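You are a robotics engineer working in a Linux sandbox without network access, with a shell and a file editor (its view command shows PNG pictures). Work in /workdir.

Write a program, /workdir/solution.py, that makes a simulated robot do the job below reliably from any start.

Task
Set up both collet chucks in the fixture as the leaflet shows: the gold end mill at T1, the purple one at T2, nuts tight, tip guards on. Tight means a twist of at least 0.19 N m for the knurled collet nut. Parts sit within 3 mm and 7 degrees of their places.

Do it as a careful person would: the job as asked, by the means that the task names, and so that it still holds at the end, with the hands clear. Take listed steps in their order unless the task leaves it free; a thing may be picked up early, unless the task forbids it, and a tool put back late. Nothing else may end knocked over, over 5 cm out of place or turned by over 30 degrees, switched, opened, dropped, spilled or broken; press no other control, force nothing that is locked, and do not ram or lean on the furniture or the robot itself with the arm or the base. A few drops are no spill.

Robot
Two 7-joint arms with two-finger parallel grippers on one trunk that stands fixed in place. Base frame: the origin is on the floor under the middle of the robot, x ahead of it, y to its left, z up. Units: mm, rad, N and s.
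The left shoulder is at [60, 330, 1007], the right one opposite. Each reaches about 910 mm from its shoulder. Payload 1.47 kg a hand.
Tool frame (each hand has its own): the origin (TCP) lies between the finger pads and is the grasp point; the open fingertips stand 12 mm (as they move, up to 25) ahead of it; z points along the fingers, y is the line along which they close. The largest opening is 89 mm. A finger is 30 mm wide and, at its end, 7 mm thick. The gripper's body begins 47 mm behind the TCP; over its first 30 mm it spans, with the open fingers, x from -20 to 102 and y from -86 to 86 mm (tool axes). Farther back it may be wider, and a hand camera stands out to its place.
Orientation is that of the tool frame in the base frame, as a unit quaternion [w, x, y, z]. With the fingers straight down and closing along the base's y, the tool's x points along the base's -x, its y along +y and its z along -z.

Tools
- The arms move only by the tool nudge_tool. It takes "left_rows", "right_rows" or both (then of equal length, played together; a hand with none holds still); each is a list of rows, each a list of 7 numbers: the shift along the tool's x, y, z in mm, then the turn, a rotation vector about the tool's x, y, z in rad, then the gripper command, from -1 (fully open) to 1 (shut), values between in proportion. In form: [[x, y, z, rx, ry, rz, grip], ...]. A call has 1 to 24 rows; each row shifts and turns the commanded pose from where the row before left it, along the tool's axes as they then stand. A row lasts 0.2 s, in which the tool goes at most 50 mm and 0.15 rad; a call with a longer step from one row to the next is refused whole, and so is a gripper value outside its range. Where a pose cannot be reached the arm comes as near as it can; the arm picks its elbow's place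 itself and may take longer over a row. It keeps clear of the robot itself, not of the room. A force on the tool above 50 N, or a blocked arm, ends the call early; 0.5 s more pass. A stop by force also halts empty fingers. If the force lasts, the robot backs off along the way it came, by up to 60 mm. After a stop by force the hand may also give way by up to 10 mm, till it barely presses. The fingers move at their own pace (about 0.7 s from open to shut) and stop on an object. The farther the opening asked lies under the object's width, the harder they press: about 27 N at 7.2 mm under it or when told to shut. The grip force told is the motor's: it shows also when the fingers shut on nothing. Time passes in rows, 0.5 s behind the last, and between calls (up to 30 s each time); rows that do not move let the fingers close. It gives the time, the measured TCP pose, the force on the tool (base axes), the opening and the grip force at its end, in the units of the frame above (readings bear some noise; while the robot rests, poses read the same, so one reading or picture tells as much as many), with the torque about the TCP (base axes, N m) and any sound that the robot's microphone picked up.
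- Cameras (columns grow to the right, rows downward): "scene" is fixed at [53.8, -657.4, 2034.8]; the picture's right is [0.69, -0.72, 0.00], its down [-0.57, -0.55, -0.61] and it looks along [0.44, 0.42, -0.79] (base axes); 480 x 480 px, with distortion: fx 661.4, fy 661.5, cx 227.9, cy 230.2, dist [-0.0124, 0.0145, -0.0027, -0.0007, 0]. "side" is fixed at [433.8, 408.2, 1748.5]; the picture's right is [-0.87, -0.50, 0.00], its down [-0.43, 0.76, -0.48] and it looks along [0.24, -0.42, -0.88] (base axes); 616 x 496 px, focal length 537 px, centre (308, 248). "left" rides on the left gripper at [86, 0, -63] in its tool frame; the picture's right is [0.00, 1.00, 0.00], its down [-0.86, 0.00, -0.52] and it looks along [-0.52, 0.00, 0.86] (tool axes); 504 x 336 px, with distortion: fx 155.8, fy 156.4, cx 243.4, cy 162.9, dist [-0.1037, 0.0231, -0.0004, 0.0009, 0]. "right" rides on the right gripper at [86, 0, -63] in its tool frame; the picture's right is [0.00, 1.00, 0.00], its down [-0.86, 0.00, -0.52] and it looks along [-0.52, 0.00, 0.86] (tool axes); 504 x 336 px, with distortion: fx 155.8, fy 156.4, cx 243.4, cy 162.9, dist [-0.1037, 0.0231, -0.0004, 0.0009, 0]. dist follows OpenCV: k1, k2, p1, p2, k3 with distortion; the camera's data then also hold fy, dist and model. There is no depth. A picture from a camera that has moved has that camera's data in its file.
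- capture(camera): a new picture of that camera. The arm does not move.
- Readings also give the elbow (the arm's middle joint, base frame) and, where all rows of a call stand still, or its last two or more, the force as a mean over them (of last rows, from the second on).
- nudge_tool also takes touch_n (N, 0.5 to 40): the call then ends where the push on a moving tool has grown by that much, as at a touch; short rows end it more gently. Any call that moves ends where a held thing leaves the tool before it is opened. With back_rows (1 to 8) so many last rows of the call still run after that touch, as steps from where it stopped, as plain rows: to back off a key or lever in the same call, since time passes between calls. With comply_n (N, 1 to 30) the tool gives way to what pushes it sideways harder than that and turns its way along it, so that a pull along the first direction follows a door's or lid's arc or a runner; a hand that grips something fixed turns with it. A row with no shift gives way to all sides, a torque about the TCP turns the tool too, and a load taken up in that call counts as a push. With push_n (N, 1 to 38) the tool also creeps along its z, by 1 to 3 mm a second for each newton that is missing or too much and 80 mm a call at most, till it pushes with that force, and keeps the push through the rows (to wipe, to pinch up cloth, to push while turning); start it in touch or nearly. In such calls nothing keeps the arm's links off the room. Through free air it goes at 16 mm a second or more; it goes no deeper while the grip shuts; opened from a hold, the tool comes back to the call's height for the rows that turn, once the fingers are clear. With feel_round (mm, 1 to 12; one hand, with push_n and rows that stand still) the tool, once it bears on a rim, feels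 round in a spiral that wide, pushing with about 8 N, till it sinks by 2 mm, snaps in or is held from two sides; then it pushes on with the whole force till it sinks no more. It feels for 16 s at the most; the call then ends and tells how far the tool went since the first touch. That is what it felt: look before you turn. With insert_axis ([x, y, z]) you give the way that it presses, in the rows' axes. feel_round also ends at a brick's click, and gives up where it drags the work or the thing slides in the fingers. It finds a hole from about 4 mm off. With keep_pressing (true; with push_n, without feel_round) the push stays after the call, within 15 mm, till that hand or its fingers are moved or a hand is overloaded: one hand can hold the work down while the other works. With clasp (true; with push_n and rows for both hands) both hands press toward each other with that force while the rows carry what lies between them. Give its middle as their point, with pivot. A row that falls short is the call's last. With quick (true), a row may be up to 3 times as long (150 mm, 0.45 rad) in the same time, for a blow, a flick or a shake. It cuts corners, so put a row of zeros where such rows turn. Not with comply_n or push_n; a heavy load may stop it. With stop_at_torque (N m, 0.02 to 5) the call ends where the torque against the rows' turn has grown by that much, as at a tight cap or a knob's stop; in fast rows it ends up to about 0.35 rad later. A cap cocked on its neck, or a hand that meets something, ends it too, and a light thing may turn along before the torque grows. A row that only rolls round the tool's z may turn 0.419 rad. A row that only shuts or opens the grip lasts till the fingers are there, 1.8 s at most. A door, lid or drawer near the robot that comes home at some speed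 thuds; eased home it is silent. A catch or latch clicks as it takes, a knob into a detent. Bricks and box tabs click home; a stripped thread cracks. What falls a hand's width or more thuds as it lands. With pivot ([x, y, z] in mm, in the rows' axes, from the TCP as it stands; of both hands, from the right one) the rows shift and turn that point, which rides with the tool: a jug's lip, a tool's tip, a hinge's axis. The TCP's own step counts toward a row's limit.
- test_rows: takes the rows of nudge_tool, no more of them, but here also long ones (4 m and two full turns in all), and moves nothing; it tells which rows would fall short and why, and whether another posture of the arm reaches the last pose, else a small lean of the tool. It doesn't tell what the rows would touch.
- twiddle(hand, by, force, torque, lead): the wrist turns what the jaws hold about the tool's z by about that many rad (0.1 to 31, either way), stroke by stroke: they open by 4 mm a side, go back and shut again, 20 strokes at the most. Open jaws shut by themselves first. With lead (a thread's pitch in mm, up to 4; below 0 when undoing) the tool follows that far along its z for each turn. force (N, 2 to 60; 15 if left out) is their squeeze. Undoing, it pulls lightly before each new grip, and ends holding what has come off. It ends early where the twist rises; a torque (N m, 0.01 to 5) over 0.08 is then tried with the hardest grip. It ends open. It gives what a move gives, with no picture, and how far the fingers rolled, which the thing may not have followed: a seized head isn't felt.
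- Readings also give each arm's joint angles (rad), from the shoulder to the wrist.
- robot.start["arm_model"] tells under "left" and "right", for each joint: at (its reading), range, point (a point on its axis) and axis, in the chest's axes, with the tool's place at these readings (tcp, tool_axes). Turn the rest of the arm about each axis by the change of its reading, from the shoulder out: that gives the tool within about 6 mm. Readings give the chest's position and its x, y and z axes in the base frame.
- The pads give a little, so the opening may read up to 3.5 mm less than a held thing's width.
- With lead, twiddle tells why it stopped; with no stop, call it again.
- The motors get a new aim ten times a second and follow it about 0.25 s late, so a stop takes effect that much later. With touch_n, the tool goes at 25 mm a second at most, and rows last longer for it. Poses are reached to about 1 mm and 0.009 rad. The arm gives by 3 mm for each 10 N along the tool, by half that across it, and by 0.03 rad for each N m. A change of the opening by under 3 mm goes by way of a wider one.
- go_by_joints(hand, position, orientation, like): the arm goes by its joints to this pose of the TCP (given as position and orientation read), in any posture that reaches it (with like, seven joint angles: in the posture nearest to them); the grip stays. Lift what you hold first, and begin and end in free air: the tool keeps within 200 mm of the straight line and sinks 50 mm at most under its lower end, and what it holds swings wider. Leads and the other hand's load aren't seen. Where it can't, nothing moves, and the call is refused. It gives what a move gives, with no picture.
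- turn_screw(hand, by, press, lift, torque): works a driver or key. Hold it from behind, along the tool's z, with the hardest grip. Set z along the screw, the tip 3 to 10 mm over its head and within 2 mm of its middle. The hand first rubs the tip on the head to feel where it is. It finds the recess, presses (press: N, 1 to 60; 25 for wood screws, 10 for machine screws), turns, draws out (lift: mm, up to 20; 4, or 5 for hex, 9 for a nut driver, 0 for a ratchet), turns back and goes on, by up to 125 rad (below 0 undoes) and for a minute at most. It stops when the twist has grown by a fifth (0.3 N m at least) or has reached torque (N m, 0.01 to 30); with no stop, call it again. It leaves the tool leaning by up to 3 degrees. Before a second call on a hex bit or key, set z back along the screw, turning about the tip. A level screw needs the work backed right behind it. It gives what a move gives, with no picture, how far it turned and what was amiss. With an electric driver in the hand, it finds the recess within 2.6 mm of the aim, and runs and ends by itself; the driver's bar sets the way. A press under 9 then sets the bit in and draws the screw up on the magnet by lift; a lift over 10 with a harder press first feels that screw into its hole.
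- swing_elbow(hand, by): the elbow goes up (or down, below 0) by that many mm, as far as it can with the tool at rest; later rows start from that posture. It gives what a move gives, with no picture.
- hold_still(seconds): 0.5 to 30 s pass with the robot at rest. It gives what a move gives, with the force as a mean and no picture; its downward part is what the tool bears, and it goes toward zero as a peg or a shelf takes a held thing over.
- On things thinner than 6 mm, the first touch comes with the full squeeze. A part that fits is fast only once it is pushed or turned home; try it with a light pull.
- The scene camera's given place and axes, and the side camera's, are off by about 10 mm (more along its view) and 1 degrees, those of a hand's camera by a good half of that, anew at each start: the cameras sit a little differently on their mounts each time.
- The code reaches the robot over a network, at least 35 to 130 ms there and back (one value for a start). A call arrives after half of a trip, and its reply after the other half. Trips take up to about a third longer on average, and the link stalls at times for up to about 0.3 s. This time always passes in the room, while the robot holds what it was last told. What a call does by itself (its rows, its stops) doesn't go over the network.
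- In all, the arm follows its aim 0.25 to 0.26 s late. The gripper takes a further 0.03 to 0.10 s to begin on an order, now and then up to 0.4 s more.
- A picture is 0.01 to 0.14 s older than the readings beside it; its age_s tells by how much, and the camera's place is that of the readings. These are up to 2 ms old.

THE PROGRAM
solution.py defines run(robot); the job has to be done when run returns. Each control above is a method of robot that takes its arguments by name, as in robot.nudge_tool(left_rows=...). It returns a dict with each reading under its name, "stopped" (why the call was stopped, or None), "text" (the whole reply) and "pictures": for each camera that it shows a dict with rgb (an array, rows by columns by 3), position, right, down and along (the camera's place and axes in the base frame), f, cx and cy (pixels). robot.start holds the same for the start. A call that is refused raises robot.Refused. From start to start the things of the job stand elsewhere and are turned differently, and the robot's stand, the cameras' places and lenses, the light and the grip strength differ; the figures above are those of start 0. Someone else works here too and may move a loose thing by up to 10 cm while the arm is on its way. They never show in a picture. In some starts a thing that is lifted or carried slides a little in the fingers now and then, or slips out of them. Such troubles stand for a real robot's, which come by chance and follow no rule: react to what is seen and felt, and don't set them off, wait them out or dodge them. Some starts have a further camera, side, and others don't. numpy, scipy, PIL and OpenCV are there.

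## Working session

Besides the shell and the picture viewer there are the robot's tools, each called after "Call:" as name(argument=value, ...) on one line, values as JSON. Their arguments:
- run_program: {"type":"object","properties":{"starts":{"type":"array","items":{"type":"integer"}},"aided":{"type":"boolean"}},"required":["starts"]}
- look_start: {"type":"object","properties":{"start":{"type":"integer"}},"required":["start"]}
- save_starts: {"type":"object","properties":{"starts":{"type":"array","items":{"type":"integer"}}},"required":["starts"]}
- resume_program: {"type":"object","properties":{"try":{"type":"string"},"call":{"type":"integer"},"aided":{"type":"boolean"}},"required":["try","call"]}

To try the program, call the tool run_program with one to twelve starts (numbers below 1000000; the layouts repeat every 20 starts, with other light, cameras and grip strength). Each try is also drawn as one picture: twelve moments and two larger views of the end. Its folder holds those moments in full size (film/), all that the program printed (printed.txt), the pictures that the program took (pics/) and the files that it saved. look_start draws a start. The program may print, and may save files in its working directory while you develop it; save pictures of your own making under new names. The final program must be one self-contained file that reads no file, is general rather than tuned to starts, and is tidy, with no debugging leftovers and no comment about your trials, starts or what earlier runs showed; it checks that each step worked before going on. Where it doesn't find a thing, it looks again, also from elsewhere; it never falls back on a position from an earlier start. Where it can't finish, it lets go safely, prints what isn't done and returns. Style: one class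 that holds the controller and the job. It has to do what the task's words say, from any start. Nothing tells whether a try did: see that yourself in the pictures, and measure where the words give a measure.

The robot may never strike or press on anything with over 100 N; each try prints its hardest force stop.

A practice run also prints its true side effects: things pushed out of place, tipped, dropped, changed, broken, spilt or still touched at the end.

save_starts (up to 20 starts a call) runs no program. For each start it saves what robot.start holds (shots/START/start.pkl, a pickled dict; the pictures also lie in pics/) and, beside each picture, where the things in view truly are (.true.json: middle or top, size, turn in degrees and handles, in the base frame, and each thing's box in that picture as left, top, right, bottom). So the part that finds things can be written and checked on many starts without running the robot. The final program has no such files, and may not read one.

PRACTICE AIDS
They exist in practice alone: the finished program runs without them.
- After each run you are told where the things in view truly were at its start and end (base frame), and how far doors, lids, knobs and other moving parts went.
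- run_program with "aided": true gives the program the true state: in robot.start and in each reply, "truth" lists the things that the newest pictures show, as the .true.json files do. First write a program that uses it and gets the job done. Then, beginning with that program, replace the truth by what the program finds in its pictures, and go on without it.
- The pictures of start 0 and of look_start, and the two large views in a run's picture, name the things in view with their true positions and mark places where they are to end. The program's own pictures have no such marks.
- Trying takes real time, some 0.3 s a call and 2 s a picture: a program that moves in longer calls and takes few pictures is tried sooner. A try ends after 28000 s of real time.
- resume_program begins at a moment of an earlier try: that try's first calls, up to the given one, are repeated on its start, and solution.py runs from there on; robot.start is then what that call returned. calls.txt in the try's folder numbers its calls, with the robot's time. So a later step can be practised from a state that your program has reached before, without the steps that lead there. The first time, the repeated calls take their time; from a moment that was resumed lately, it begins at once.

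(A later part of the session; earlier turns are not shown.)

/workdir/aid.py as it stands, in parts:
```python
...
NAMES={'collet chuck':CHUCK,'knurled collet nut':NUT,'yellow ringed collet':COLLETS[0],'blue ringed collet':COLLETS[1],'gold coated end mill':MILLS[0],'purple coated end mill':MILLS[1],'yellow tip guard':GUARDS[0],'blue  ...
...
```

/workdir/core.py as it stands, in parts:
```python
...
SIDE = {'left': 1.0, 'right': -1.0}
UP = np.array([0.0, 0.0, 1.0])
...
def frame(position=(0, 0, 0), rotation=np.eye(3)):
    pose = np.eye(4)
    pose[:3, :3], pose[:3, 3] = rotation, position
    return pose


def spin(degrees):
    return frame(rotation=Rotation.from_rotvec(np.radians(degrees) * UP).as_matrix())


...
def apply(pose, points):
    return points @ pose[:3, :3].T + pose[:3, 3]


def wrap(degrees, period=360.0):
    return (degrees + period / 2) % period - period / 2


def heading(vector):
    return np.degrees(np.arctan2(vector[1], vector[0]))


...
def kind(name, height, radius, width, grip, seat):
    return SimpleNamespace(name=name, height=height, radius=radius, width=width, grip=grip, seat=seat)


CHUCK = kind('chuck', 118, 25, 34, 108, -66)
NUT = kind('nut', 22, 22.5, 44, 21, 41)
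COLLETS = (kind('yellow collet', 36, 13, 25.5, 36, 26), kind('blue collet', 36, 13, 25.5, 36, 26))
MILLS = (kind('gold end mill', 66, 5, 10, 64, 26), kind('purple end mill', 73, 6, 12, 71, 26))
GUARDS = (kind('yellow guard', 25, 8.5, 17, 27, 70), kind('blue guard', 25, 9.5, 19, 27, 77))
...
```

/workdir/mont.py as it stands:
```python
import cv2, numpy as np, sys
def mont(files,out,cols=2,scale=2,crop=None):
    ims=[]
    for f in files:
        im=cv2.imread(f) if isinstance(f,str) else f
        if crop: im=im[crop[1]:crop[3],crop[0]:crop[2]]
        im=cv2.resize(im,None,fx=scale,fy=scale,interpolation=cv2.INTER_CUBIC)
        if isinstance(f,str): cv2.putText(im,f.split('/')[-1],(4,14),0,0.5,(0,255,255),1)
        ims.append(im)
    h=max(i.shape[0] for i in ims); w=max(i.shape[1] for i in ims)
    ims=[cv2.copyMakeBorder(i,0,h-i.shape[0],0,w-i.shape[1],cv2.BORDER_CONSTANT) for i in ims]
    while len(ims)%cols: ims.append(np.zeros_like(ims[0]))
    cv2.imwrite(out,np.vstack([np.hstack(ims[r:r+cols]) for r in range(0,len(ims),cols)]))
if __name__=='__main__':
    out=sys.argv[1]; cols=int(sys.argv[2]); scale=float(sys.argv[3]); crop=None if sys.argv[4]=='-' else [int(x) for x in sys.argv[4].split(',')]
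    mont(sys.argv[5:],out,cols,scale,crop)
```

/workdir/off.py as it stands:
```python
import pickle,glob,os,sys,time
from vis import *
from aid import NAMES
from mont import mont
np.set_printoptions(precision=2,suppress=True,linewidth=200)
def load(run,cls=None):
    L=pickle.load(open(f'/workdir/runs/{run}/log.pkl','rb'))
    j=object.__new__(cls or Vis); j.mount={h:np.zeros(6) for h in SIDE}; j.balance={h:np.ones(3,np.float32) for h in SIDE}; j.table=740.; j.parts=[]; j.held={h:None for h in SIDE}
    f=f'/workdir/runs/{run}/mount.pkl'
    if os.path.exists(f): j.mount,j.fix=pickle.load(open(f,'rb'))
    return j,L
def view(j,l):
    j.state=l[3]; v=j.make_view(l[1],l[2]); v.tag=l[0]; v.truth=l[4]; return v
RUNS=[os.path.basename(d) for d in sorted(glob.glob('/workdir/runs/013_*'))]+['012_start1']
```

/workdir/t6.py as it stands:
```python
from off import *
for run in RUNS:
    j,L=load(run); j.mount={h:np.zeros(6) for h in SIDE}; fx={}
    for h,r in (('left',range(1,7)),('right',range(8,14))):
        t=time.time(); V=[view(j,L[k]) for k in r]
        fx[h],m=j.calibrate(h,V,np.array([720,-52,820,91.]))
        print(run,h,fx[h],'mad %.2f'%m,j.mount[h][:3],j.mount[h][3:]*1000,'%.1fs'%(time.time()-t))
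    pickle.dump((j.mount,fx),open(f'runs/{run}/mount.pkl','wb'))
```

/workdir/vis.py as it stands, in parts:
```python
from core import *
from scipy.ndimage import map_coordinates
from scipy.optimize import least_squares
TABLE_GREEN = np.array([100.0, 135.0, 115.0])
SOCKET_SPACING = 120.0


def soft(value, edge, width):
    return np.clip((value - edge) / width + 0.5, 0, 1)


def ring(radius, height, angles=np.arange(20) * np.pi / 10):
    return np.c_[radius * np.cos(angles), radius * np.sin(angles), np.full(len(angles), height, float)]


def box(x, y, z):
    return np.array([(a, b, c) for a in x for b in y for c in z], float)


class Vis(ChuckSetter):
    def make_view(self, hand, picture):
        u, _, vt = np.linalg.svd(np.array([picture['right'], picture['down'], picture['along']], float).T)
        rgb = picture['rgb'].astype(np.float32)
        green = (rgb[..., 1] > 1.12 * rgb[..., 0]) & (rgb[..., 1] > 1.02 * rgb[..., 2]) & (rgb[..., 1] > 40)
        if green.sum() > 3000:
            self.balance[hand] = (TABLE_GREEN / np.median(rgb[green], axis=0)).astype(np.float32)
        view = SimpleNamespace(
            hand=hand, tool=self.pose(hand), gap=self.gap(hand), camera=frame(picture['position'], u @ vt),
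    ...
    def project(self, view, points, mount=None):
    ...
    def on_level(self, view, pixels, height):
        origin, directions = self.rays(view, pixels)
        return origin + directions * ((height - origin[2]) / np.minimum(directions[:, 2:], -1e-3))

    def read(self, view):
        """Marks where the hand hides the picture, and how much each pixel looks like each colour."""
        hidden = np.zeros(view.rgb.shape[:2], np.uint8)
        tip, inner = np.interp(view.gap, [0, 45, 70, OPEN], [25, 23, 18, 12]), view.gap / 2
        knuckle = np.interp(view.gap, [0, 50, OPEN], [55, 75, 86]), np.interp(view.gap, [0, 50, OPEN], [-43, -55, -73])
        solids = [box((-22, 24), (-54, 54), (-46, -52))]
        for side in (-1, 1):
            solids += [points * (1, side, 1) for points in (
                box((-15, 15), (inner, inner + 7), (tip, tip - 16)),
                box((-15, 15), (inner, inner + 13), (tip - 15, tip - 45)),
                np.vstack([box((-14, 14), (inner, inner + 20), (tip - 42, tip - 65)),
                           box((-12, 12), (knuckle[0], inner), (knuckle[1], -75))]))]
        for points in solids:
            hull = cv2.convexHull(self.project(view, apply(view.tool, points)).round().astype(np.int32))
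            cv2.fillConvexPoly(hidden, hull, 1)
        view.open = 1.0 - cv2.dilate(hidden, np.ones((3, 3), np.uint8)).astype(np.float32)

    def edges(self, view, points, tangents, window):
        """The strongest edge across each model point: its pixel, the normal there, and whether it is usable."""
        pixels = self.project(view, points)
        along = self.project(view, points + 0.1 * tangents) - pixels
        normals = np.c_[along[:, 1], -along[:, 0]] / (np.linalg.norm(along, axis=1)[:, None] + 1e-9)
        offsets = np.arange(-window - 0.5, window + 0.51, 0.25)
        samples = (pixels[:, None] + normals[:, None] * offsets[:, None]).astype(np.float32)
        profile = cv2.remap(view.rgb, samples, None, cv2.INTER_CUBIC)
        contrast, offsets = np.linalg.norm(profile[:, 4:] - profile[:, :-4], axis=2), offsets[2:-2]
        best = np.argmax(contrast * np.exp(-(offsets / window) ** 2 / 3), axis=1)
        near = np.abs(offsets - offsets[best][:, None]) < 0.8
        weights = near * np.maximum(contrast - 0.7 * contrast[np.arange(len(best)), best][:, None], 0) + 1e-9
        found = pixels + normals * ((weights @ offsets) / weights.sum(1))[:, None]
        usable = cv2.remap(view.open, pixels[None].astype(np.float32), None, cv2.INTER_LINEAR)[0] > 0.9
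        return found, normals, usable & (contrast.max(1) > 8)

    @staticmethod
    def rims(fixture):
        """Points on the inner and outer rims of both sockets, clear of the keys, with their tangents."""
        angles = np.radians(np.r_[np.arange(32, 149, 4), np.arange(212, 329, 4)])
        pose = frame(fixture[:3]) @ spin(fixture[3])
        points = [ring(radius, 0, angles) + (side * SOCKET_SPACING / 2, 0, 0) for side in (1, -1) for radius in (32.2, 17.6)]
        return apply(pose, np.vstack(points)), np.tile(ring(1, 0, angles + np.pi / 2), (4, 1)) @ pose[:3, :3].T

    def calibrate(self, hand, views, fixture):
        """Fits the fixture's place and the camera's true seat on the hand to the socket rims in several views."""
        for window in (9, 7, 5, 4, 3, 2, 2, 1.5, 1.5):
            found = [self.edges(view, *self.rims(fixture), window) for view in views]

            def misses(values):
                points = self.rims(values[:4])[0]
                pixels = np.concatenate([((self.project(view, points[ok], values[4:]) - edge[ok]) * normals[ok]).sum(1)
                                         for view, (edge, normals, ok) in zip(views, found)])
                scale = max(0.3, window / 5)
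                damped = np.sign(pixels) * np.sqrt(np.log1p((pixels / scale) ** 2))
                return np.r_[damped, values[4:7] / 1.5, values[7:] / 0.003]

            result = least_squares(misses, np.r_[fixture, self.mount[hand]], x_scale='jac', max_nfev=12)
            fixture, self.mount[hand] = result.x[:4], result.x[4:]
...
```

View /workdir/v/a.png

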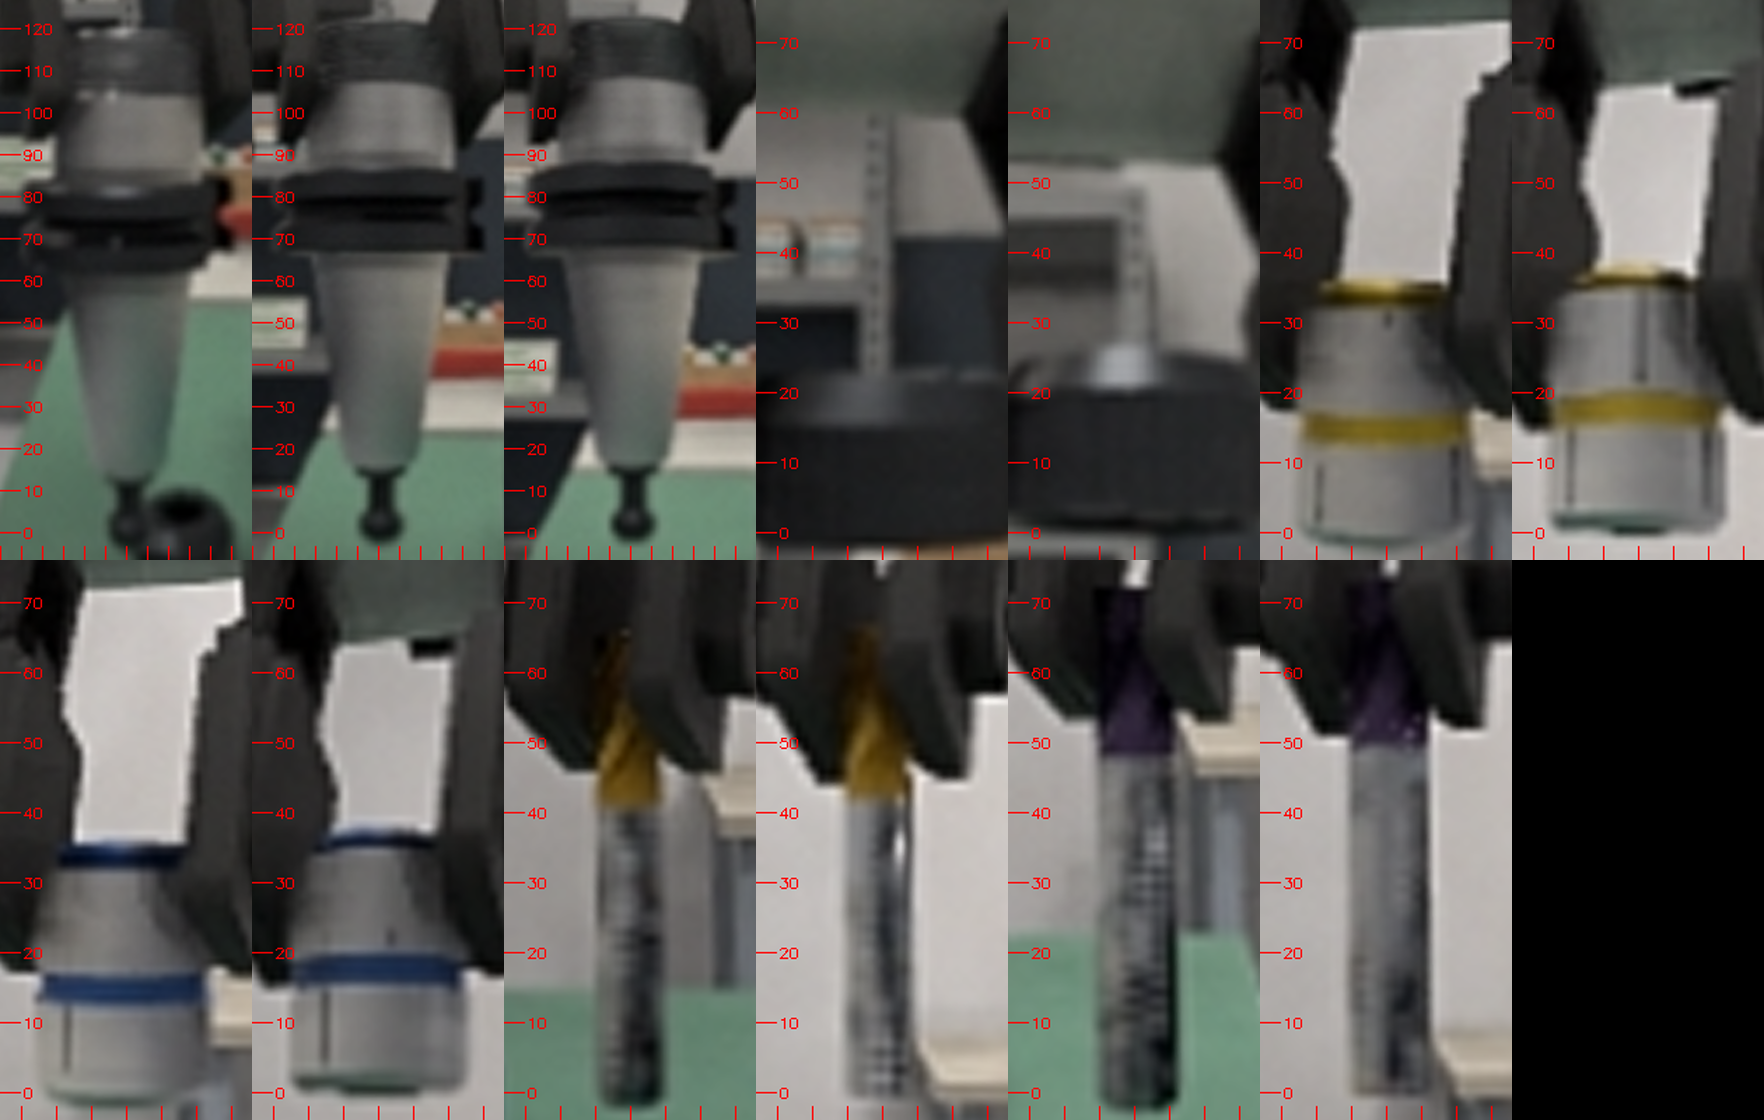

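```bash
cd /workdir
python3 - <<'E'
import pickle
L=pickle.load(open('/workdir/runs/013_start10/log.pkl','rb'))
print({str(t) for l in L for t in l[4] if 'leaf' in t['name']})
s=open('/workdir/vis.py').read()
s=s.replace("""        view.open = 1.0 - cv2.dilate(hidden, np.ones((3, 3), np.uint8)).astype(np.float32)
""","""        view.open = 1.0 - cv2.dilate(hidden, np.ones((3, 3), np.uint8)).astype(np.float32)
        r, g, b = cv2.split(view.rgb)
        total = r + g + b + 30
        green, warm, light = (2 * g - r - b) / total, (r - b) / total, (r + g + b) / 350
        thing = 1 - soft(green, 0.085, 0.07) * soft(-warm, -0.04, 0.08) * soft(warm, -0.12, 0.06) * soft(light, 0.4, 0.2)
        purple = soft(0.5 * warm - green, 0.03, 0.08)
        yellow, blue = soft(warm, 0.11, 0.16), soft(-warm - 0.5 * green, 0.12, 0.16) * (1 - purple)
        plain = thing * (1 - yellow) * (1 - blue) * (1 - purple)
        likeness = {
            'yellow': 2 * yellow - 1, 'blue': 2 * blue - 1, 'purple': 2 * purple - 1,
            'yellow ring': 0.6 * thing + 1.2 * soft(warm, 0.1, 0.18) - 0.8,
            'blue ring': 0.6 * thing + 1.2 * soft(-warm - 0.5 * green, 0.06, 0.14) * (1 - purple) - 0.8,
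            'steel': 0.3 * thing + 0.6 * plain - 0.3, 'hole': 1.2 * soft(-light, -0.75, 0.5) - 0.6,
            'dark': 2 * plain * soft(-light, -1.05, 0.5) - 1, 'white': 2 * plain * soft(light, 0.8, 0.5) - 1,
            'paper': thing * (1 + soft(light, 0.8, 0.5)) - 1, 'open': np.ones_like(thing)}
        view.thing, view.likeness = thing, np.dstack([likeness[colour] for colour in COLOURS])

    def paint(self, view, shape, pose, canvas, corner=(0, 0), zoom=1.0):
        \"\"\"Draws a shape at a pose, each face with the number of its colour, far pieces first.\"\"\"
        eye = (view.camera[:3, 3] - pose[:3, 3]) @ pose[:3, 2]
        pixels = ((self.project(view, apply(pose, shape.points)) - corner + 0.5) * zoom * 16 - 8).astype(np.int32)
        for k in np.argsort(-np.abs(shape.levels - eye)):
            rows, colour, facing = shape.pieces[k]
            if facing * (eye - shape.levels[k]) >= 0:
                cv2.fillConvexPoly(canvas, cv2.convexHull(pixels[rows]), colour, cv2.LINE_8, 4)
        return canvas

    def matcher(self, views, shape, pose, slack, known=()):
        \"\"\"A function that tells how well the shape fits the pictures near a pose: its score and the area seen.\"\"\"
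        windows = []
        for view in views:
            size = np.array(view.open.shape[::-1])
            pixels = self.project(view, (apply(pose, shape.points[::3])[:, None] + box(*[(-slack, slack)] * 3)).reshape(-1, 3))
            low, high = np.clip([pixels.min(0) - 2, pixels.max(0) + 3], 0, size).astype(int)
            if min(high - low) > 4:
                zoom = max(1, min(4, int(150 / max(high - low))))
                covered = np.zeros((high - low)[::-1], np.uint8)
                for other in known:
                    self.paint(view, other.kind.shape, other.pose, covered, low)
                crop = np.s_[low[1]:high[1], low[0]:high[0]]
                maps = view.likeness[crop] * (view.open[crop] * (covered == 0))[..., None] / zoom ** 2
                maps = [cv2.resize(plane, None, fx=zoom, fy=zoom) for plane in np.moveaxis(maps, 2, 0)]
                windows.append((view, low, zoom, np.array([0 * maps[0], *maps])))

        def match(pose):
            score = area = 0.0
            for view, corner, zoom, maps in windows:
                colours = self.paint(view, shape, pose, np.zeros(maps.shape[1:], np.uint8), corner, zoom).ravel()
                inside = np.flatnonzero(colours)
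                flat = maps.reshape(len(maps), -1)
                score += flat[colours[inside], inside].sum()
                area += flat[-1, inside].sum()
            return score, area
        return match

    def fit_shape(self, views, shape, pose, free, first=4.0, last=0.2, known=(), slack=None):
        \"\"\"Climbs to the best fit along the free ones of x, y, z and the turns about them. Returns a sighting.\"\"\"
        match = self.matcher(views, shape, pose, slack or 3 * first, known)
        middle = shape.points.mean(0)
        lever = np.linalg.norm(shape.points - middle, axis=1).max()
        best, stride = match(pose), first
        while stride >= last:
            improved = False
            for axis in free:
                for sign in (1, -1):
                    step = np.eye(6)[axis] * sign * stride
                    centre = apply(pose, middle)
                    trial = frame(centre + step[:3], Rotation.from_rotvec(step[3:] / lever).as_matrix()) @ frame(-centre) @ pose
                    result = match(trial)
                    if result[0] > best[0]:
                        pose, best, improved = trial, result, True
                        break
            stride /= 1 if improved else 2
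        return SimpleNamespace(pose=pose, score=best[0], area=best[1], quality=best[0] / (best[1] + 5))
""")
s=s.replace("""class Vis(""","""COLOURS = ('yellow', 'blue', 'purple', 'yellow ring', 'blue ring', 'steel', 'hole', 'dark', 'white', 'paper', 'open')


def solid(*pieces):
    \"\"\"A shape from convex pieces: points, colour, and for a hole the way it faces along z.\"\"\"
    ends = np.cumsum([0] + [len(piece[0]) for piece in pieces])
    return SimpleNamespace(
        points=np.vstack([piece[0] for piece in pieces]), levels=np.array([piece[0][:, 2].mean() for piece in pieces]),
        pieces=[(slice(a, b), COLOURS.index(piece[1]) + 1, sum(piece[2:])) for a, b, piece in zip(ends, ends[1:], pieces)])


def cone(low, high, low_radius, high_radius, colour, x=0.0):
    return np.vstack([ring(low_radius, low), ring(high_radius, high)]) + (x, 0, 0), colour


def hole(height, radius, facing, x=0.0):
    return ring(radius, height) + (x, 0, 0), 'hole', facing


CHUCK.shape = solid(cone(0, 15, 5.5, 4, 'dark'), cone(15, 66, 9, 16, 'steel'), cone(66, 84, 25, 25, 'dark'),
                    cone(84, 118, 17.5, 17, 'steel'))
NUT.shape = solid(cone(0, 16, 22.5, 22.5, 'dark'), cone(16, 22, 22.5, 17.5, 'dark'), hole(0, 17, -1), hole(22, 11, 1))
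for k, c, r in zip(COLLETS, ('yellow ring', 'blue ring'), (5.3, 6.3)):
    k.shape = solid(cone(0, 14, 11.7, 12.3, 'steel'), cone(14, 18, 12.4, 12.4, c), cone(18, 33, 12.4, 12.9, 'steel'),
                    cone(33, 36, 10, 9, c), hole(0, r, -1), hole(36, r, 1))
for k, c in zip(MILLS, ('yellow', 'purple')):
    r = k.radius
    k.shape = solid(cone(0, k.height - 24.5, r, r, 'steel'), cone(k.height - 24.5, k.height, r - 0.4, r - 0.4, c))
for k, c in zip(GUARDS, ('yellow', 'blue')):
    r = k.radius
    k.shape = solid(cone(0, 25, r, r, c), hole(0, r - 3, -1))


class Vis(""")
s=s.replace("contrast, offsets = np.linalg.norm(profile[:, 4:] - profile[:, :-4], axis=2), offsets[2:-2]","change, offsets = profile[:, 4:] - profile[:, :-4], offsets[2:-2]\n        contrast = np.linalg.norm(change, axis=2) * (change[..., 0] < 0)")
s=s.replace("np.tile(ring(1, 0, angles + np.pi / 2), (4, 1)) @ pose[:3, :3].T","np.vstack([ring(way, 0, angles + np.pi / 2) for way in (SG, -SG) * 2]) @ pose[:3, :3].T").replace("SOCKET_SPACING = 120.0","SOCKET_SPACING = 120.0\nSG = -1")
open('/workdir/vis.py','w').write(s)
E
OMP_NUM_THREADS=1 python3 t6.py | cut -c1-58 | paste - - 
cat > t9.py <<'E'
from off import *
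E={}
rng=np.random.default_rng(0); t0=time.time()
for run in RUNS:
    j,L=load(run); n=0
    for i,l in enumerate(L):
        if l[0].startswith('refine'):
            n=n+1 if L[i-1][0]==l[0] else 0
            k=[k for k in NAMES.values() if k.name==l[0][7:]][0]
            if k is CHUCK: continue
            v=view(j,l); G=v.tool[:3,3]
            t=min([t for t in l[4] if NAMES.get(t['name']) is k],key=lambda t:np.linalg.norm(t['centre']-G),default=None)
            if t is None or np.hypot(*(t['centre']-G)[:2])>25: continue
            P=frame([*t['centre'][:2],t['foot_top_z'][0]])
            s=j.fit_shape([v],k.shape,frame([*rng.uniform(-4,4,2),0])@P,(0,1))
            e=s.pose[:3,3]-P[:3,3]; a=heading(v.tool[:3,0]); e=spin(-a)[:3,:3]@e
            E.setdefault((k.name,min(n,2)),[]).append([*e[:2],s.quality,s.area])
for k,e in sorted(E.items()):
    e=np.array(e); print('%-16s %d n%2d'%(*k,len(e)),'mean',e[:,:2].mean(0),'sd',e[:,:2].std(0),'max',np.abs(e[:,:2]).max(0),'q',np.percentile(e[:,2],[0,50]),int(e[:,3].mean()))
print(time.time()-t0)
E
OMP_NUM_THREADS=1 python3 t9.py
```

```text
{"{'name': 'collet chuck leaflet', 'centre': [883.0, -2.0, 873.0], 'size': [420.0, 193.0, 265.0], 'yaw': -91.0, 'tilt': 0, 'foot_top_z': [740.0, 1005.0]}"}
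013_start0 left [723.27 -53.8  824.14  90.02] mad 0.91 [-1	013_start0 right [722.77 -55.08 823.63  89.95] mad 0.91 [ 
013_start10 left [722.72 -54.07 822.89  90.1 ] mad 0.83 [-	013_start10 right [723.54 -55.26 823.19  89.89] mad 0.77 [
013_start11 left [722.95 -54.55 822.36  90.11] mad 0.68 [-	013_start11 right [723.95 -54.56 824.43  89.96] mad 0.76 [
013_start12 left [722.6  -55.19 824.51  89.96] mad 0.73 [-	013_start12 right [723.68 -55.21 823.52  90.05] mad 0.85 [
013_start13 left [723.23 -54.   824.03  90.03] mad 0.85 [ 	013_start13 right [722.83 -55.49 824.7   89.99] mad 0.84 [
013_start2 left [722.42 -54.86 823.51  90.  ] mad 0.91 [0.	013_start2 right [723.39 -54.99 824.45  90.08] mad 0.86 [ 
013_start4 left [722.5  -55.36 822.98  89.98] mad 0.83 [-4	013_start4 right [723.18 -54.49 823.28  89.97] mad 0.84 [ 
013_start5 left [722.63 -55.01 823.98  90.05] mad 0.86 [ 3	013_start5 right [723.07 -54.28 823.26  89.94] mad 0.87 [ 
013_start6 left [723.93 -55.55 824.8   90.05] mad 0.86 [ 2	013_start6 right [722.37 -55.19 824.63  90.04] mad 0.88 [4
013_start7 left [723.63 -54.67 824.43  89.94] mad 0.82 [ 1	013_start7 right [722.65 -54.81 824.59  90.01] mad 0.89 [ 
013_start8 left [722.76 -55.   823.07  90.03] mad 0.82 [2.	013_start8 right [723.07 -53.91 824.38  90.02] mad 0.87 [1
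013_start9 left [723.21 -54.03 823.27  89.99] mad 0.68 [ 1	013_start9 right [722.05 -55.3  824.66  90.09] mad 0.79 [ 
012_start1 left [721.96 -55.17 823.94  89.93] mad 0.92 [ 3	012_start1 right [723.28 -54.71 825.26  89.92] mad 0.72 [-
blue collet      0 n 6 mean [-0.62 -0.04] sd [0.47 0.34] max [1.41 0.58] q [0.39 0.55] 558
blue collet      1 n 6 mean [-0.37 -0.29] sd [0.64 0.4 ] max [1.27 0.72] q [0.45 0.51] 849
blue collet      2 n 9 mean [-0.38 -0.33] sd [0.63 0.29] max [1.46 0.74] q [0.44 0.49] 1210
blue guard       0 n 2 mean [-0.58 -0.04] sd [0.09 0.94] max [0.67 0.98] q [0.78 0.8 ] 340
blue guard       1 n 2 mean [-0.23 -0.1 ] sd [0.38 1.07] max [0.61 1.17] q [0.74 0.78] 499
blue guard       2 n 2 mean [ 0.04 -0.08] sd [0.16 0.8 ] max [0.2  0.88] q [0.7  0.72] 786
gold end mill    0 n 3 mean [ 0.71 -0.22] sd [0.21 0.73] max [0.99 1.13] q [0.52 0.52] 177
gold end mill    1 n 3 mean [ 0.54 -0.46] sd [0.34 0.85] max [1.   1.35] q [0.57 0.6 ] 273
gold end mill    2 n 3 mean [ 0.15 -0.63] sd [0.48 0.87] max [0.53 1.41] q [0.56 0.59] 456
nut              0 n 4 mean [-0.47 -0.27] sd [0.66 0.69] max [1.43 0.87] q [0.69 0.74] 1451
nut              1 n 4 mean [-0.58 -0.51] sd [0.7  0.86] max [1.35 1.4 ] q [0.7  0.73] 2101
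nut              2 n 4 mean [-0.37 -0.48] sd [0.85 0.52] max [1.41 1.33] q [0.75 0.8 ] 3094
purple end mill  0 n 2 mean [1.19 0.12] sd [0.37 0.95] max [1.56 1.07] q [0.32 0.33] 212
purple end mill  1 n 2 mean [ 0.77 -0.13] sd [0.38 0.82] max [1.15 0.95] q [0.24 0.3 ] 349
purple end mill  2 n 2 mean [ 0.66 -0.46] sd [0.36 1.04] max [1.02 1.5 ] q [0.2  0.27] 577
yellow collet    0 n 9 mean [-0.37 -0.17] sd [0.74 0.56] max [1.77 0.91] q [0.41 0.46] 550
yellow collet    1 n10 mean [-0.26 -0.04] sd [0.77 0.67] max [1.62 1.39] q [0.4  0.45] 813
yellow collet    2 n12 mean [ 0.13 -0.19] sd [0.83 0.71] max [1.36 1.34] q [0.44 0.48] 1175
yellow guard     0 n 2 mean [-0.25 -0.23] sd [0.64 0.87] max [0.89 1.1 ] q [0.83 0.84] 278
yellow guard     1 n 2 mean [ 0.52 -0.47] sd [0.26 0.38] max [0.78 0.85] q [0.82 0.83] 423
yellow guard     2 n 2 mean [ 0.77 -0.52] sd [0.97 0.56] max [1.74 1.07] q [0.75 0.76] 680
1.8637473583221436
```

```bash
cd /workdir; cat > t10.py <<'E'
from off import *
ims=[]
for run in ('013_start0','013_start5','013_start11','013_start12','013_start9'):
    j,L=load(run)
    for i in (1,3,5,14,15,16,22,21,29):
        v=view(j,L[i]); G=v.tool[:3,3]
        t=min([t for t in v.truth if t['name']=='collet chuck'],key=lambda t:np.linalg.norm(t['centre']-G))
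        P=frame([*t['centre'][:2],t['foot_top_z'][0]+84])@spin(t['yaw'])
        a=np.arange(-100,100)/2.5; A,B=np.meshgrid(a,-a)
        uv=j.project(v,apply(P,np.c_[A.ravel(),B.ravel(),0*A.ravel()])).reshape(*A.shape,2).astype(np.float32)
        im=cv2.remap(v.rgb,uv,None,cv2.INTER_CUBIC)[...,::-1]; im=(255*np.clip(im/ (130 if i not in(21,29) else 220),0,1)**0.8).astype(np.uint8).copy()
        cv2.putText(im,f'{run[9:]}:{i}',(2,12),0,0.4,(0,255,255)); ims.append(im)
mont(ims,'v/a.png',9,1)
E
python3 t10.py
```

```text
(no output)
```

View /workdir/v/a.png

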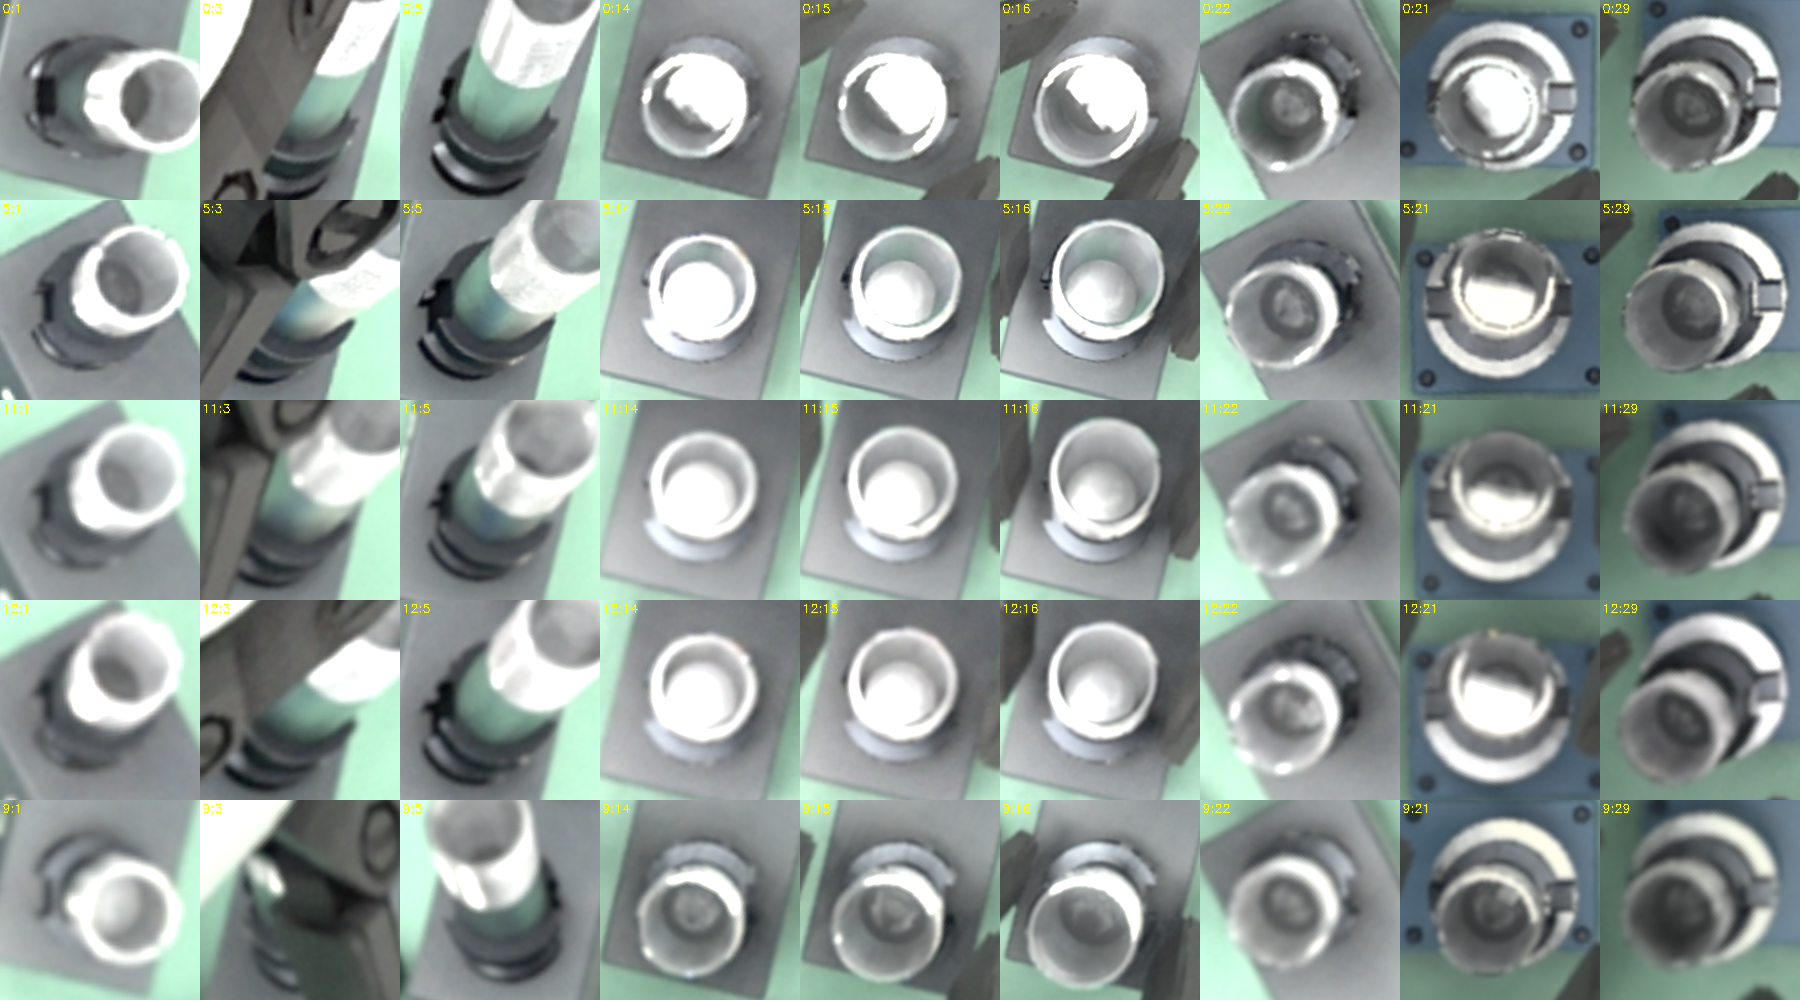

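```bash
cd /workdir; python3 - <<'E'
s=open('vis.py').read()
s=s.replace("'white', 'paper', 'open')","'white', 'bright', 'paper', 'open')")
s=s.replace("""            'paper': thing""","""            'bright': plain * (0.3 + 1.4 * soft(light, 0.75, 0.4)) - 0.7,
            'paper': thing""")
s=s.replace("""cone(84, 118, 17.5, 17, 'steel'))""","""cone(84, 104, 17.5, 17.5, 'steel'), cone(104, 118, 17, 17, 'bright'), (ring(13, 118), 'steel', 1))""")
s=s.replace("""        view.thing, view.likeness =""","""        bench = np.zeros_like(hidden)
        bare = cv2.findNonZero(cv2.erode((thing < 0.3).astype(np.uint8), np.ones((5, 5), np.uint8)))
        if bare is not None:
            cv2.fillConvexPoly(bench, cv2.convexHull(bare), 1)
        view.bench = bench * view.open
        view.thing, view.likeness =""")
s=s.replace("(view.open[crop] * (covered == 0))","(view.bench[crop] * (covered == 0))")
s=s.replace("""

class Vis(""","""
FIXTURE = SimpleNamespace(name='fixture', height=84, shape=solid(
    (box((-110, 110), (-45, 45), (0, 14)), 'blue ring'),
    *[piece for x in (-60, 60) for piece in (cone(14, 83, 32, 32, 'blue ring', x), cone(83, 84, 32, 32, 'white', x),
                                            (ring(17.6, 84) + (x, 0, 0), 'steel', 1))]))
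CHUCK_STAND = SimpleNamespace(name='chuck stand', height=74, shape=solid((box((-85, 85), (-38, 38), (0, 74)), 'dark')))
MILL_STAND = SimpleNamespace(name='end mill stand', height=30, shape=solid((box((-55, 55), (-25, 25), (0, 30)), 'white')))
LEAFLET = SimpleNamespace(name='leaflet', height=0, shape=solid(
    (np.array([(x, y, z) for x in (-210, 210) for y, z in ((0, 0), (134, 265), (190, 0))], float), 'paper')))


class Vis(""")
s+='''
    def spots(self, view, mask, height, known, least):
        """Where the patches of a mask lie that no known thing explains, taken at a height; the largest first."""
        covered = np.zeros(mask.shape, np.uint8)
        for other in known:
            self.paint(view, other.kind.shape, other.pose, covered)
        mask = mask & (view.bench > 0) & (cv2.dilate(covered, np.ones((3, 3), np.uint8)) == 0)
        _, _, stats, centres = cv2.connectedComponentsWithStats(mask.astype(np.uint8), connectivity=4)
        order = [k for k in 1 + np.argsort(-stats[1:, cv2.CC_STAT_AREA]) if stats[k, cv2.CC_STAT_AREA] >= least]
        return self.on_level(view, centres[order], height) if order else np.zeros((0, 3))

    def coloured(self, view, colour):
        return view.likeness[..., COLOURS.index(colour)] > 0

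    def find_fixture(self, views):
        """The fixture's foot, from its blue plate as two cameras see it."""
        best = None
        lines = [[(view.camera[:3, 3], point) for point in self.spots(view, self.coloured(view, 'blue'), 0, (), 60)[:3]]
                 for view in views]
        for (eye_a, a), (eye_b, b) in itertools.product(*lines):
            (s, t), *_ = np.linalg.lstsq(np.c_[a - eye_a, eye_b - b], eye_b - eye_a, rcond=None)
            point = eye_a + s * (a - eye_a)
            if np.linalg.norm(point - eye_b - t * (b - eye_b)) < 40 and s > 0.1:
                for angle in (0, 45, 90, 135):
                    found = self.fit_shape(views, FIXTURE.shape, frame(point - 20 * UP) @ spin(angle), (0, 1, 2, 5), 16, 0.5)
                    if best is None or found.score > best.score:
                        best = found
        return best

    def find_furnishing(self, kind, views, colour, known):
        starts = [frame(point - UP * kind.height / 2) @ spin(angle) for view in views[:2]
                  for point in self.spots(view, self.coloured(view, colour), self.table + kind.height / 2, known, 150)[:3]
                  for angle in (0, 45, 90, 135)]
        found = [self.fit_shape(views[:2], kind.shape, pose, (0, 1, 5), 16, 2, known) for pose in starts]
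        best = max(found, key=lambda sighting: sighting.score, default=None)
        return best and self.fit_shape(views, kind.shape, best.pose, (0, 1, 5), 2, 0.25, known)
'''
s=s.replace("from core import *","from core import *\nimport itertools")
open('vis.py','w').write(s)
E
cat > t11.py <<'E'
from off import *
def T(L,name):
    return list({tuple(t['centre']):t for l in L[:14] for t in l[4] if t['name']==name}.values())
for run in RUNS:
    t0=time.time(); j,L=load(run); m=j.mount; j.mount={h:np.zeros(6) for h in SIDE}
    V=[view(j,L[k]) for k in (1,8)]; f=j.find_fixture(V); j.mount=m
    o='%-8s fix %s %.0f q%.2f'%(run[9:],f.pose[:3,3]-[723.5,-54.8,740],heading(f.pose[:3,0]),f.quality)
    V=[view(j,L[k]) for k in (1,8,2,9,3,10,5,12,6,13)]
    known=[SimpleNamespace(kind=FIXTURE,pose=frame([723.3,-54.8,740])@spin(90))]
    c=[j.fit_shape(V[:4],LEAFLET.shape,frame([850,y,740])@spin(-90),(0,1,5),32,1,known) for y in (-200,-55,100)]; b=max(c,key=lambda s:s.score)
    t=T(L,'collet chuck leaflet')[0]; o+=' leaf %s %.0f q%.2f'%((apply(b.pose,np.array([0,96.5,0]))-t['centre'])[:2].round(),heading(b.pose[:3,0])-t['yaw'],b.quality)
    known.append(SimpleNamespace(kind=LEAFLET,pose=b.pose))
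    for k,col in ((CHUCK_STAND,'dark'),(MILL_STAND,'white')):
        b=j.find_furnishing(k,V,col,known); t=T(L,k.name)[0]
        o+=' | %s %.0f q%.2f'%((b.pose[:3,3]-t['centre'])[:2].round(1),wrap(heading(b.pose[:3,0])-t['yaw'],180),b.quality)
        if k is CHUCK_STAND:
            for sg in (1,-1):
                s=j.fit_shape(V[0:10:2],CHUCK.top if hasattr(CHUCK,'top') else solid(cone(104, 118, 17, 17, 'bright'), (ring(13, 118), 'steel', 1)),b.pose@frame([45*sg,0,8]),(0,1),2)
                e=min([(s.pose[:3,3]-t['centre'])[:2] for t in T(L,'collet chuck')],key=np.linalg.norm); o+=' c%s q%.2f'%(e.round(1),s.quality)
        known.append(SimpleNamespace(kind=k,pose=b.pose))
    print(o,'%.1fs'%(time.time()-t0))
E
OMP_NUM_THREADS=1 python3 t11.py
```

```text
0        fix [0.91 5.32 5.85] 90 q0.46 leaf [4. 0.] 1 q0.85 | [2.6 4. ] -2 q0.87 c[-0.9 -0.4] q0.81 c[ 0.6 -0.1] q0.74 | [ 2.7 -2.1] -1 q0.71 1.6s
10       fix [  4.69   0.22 -10.51] 89 q0.48 leaf [5. 1.] -0 q0.85 | [-0.6  2.9] -2 q0.86 c[-1.6 -1.6] q0.74 c[-1.9 -2.5] q0.69 | [ 1.2 -0.9] -1 q0.62 1.6s
11       fix [0.38 0.85 7.93] 91 q0.46 leaf [6. 1.] 0 q0.87 | [1.2 4.3] -2 q0.84 c[-0.7 -3.4] q0.75 c[-0.8 -2.3] q0.72 | [ 1.1 -1.9] -1 q0.67 1.5s
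12       fix [-2.7   2.21 -5.23] 91 q0.41 leaf [ 6. -1.] -0 q0.87 | [0.5 4.1] -1 q0.81 c[-0.4 -1.3] q0.72 c[ 0.3 -1.3] q0.68 | [-0.2  0.3] -0 q0.62 1.6s
13       fix [0.77 3.25 0.32] 90 q0.54 leaf [ 5. -2.] -0 q0.87 | [1.6 2.3] -0 q0.77 c[-0.  -0.2] q0.73 c[ 0.7 -0.5] q0.73 | [ 1.8 -0.7] 1 q0.74 2.0s
2        fix [1.04 4.13 2.12] 89 q0.46 leaf [5. 2.] -0 q0.84 | [2.4 2.7] -1 q0.83 c[-0.6 -2.1] q0.77 c[-0.2 -3. ] q0.72 | [ 0. -0.] 0 q0.65 1.5s
4        fix [ 2.51 -8.18 -2.16] 90 q0.45 leaf [ 4. -1.] -0 q0.87 | [1.  3.3] -1 q0.79 c[-0.2 -3.4] q0.74 c[-0.3 -3.5] q0.72 | [ 1.1 -2.3] -0 q0.66 2.2s
5        fix [ 1.27 -1.75 -5.29] 90 q0.39 leaf [4. 1.] -0 q0.82 | [0.3 3.1] -1 q0.84 c[-0.3 -2.1] q0.76 c[-1.2 -1.5] q0.73 | [ 1.9 -0.1] -1 q0.67 1.6s
6        fix [ 2.87  0.29 -0.91] 90 q0.51 leaf [ 7. -1.] -0 q0.84 | [1.6 3.2] -2 q0.81 c[ 0.9 -2.3] q0.76 c[ 0.6 -1.8] q0.74 | [ 0.3 -1.7] -1 q0.58 1.4s
7        fix [ 2.48  1.87 -2.76] 90 q0.52 leaf [6. 1.] 1 q0.85 | [1.2 5.1] -2 q0.83 c[ 1.2 -0.7] q0.75 c[ 1.1 -1.3] q0.71 | [ 2.  -2.7] -1 q0.67 1.8s
8        fix [ 3.59 10.74  4.55] 90 q0.48 leaf [5. 1.] 0 q0.82 | [0.7 4.4] -2 q0.84 c[-0.3 -3.5] q0.70 c[-1.1 -1.8] q0.71 | [ 2.1 -0.7] -0 q0.67 1.5s
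9        fix [ -0.26   6.8  -10.23] 92 q0.43 leaf [5. 0.] 0 q0.85 | [0.7 2.8] 2 q0.74 c[ 0.8 -1.5] q0.72 c[ 0.5 -0.7] q0.74 | [ 0.2 -1.7] -1 q0.68 1.6s
1        fix [-1.89  3.72 -9.7 ] 91 q0.36 leaf [ 5. -1.] -1 q0.87 | [1.7 3.2] 1 q0.80 c[-0.4 -1.7] q0.69 c[-0.4 -1.7] q0.60 | [ 2.5 -2.4] -2 q0.67 1.8s
```

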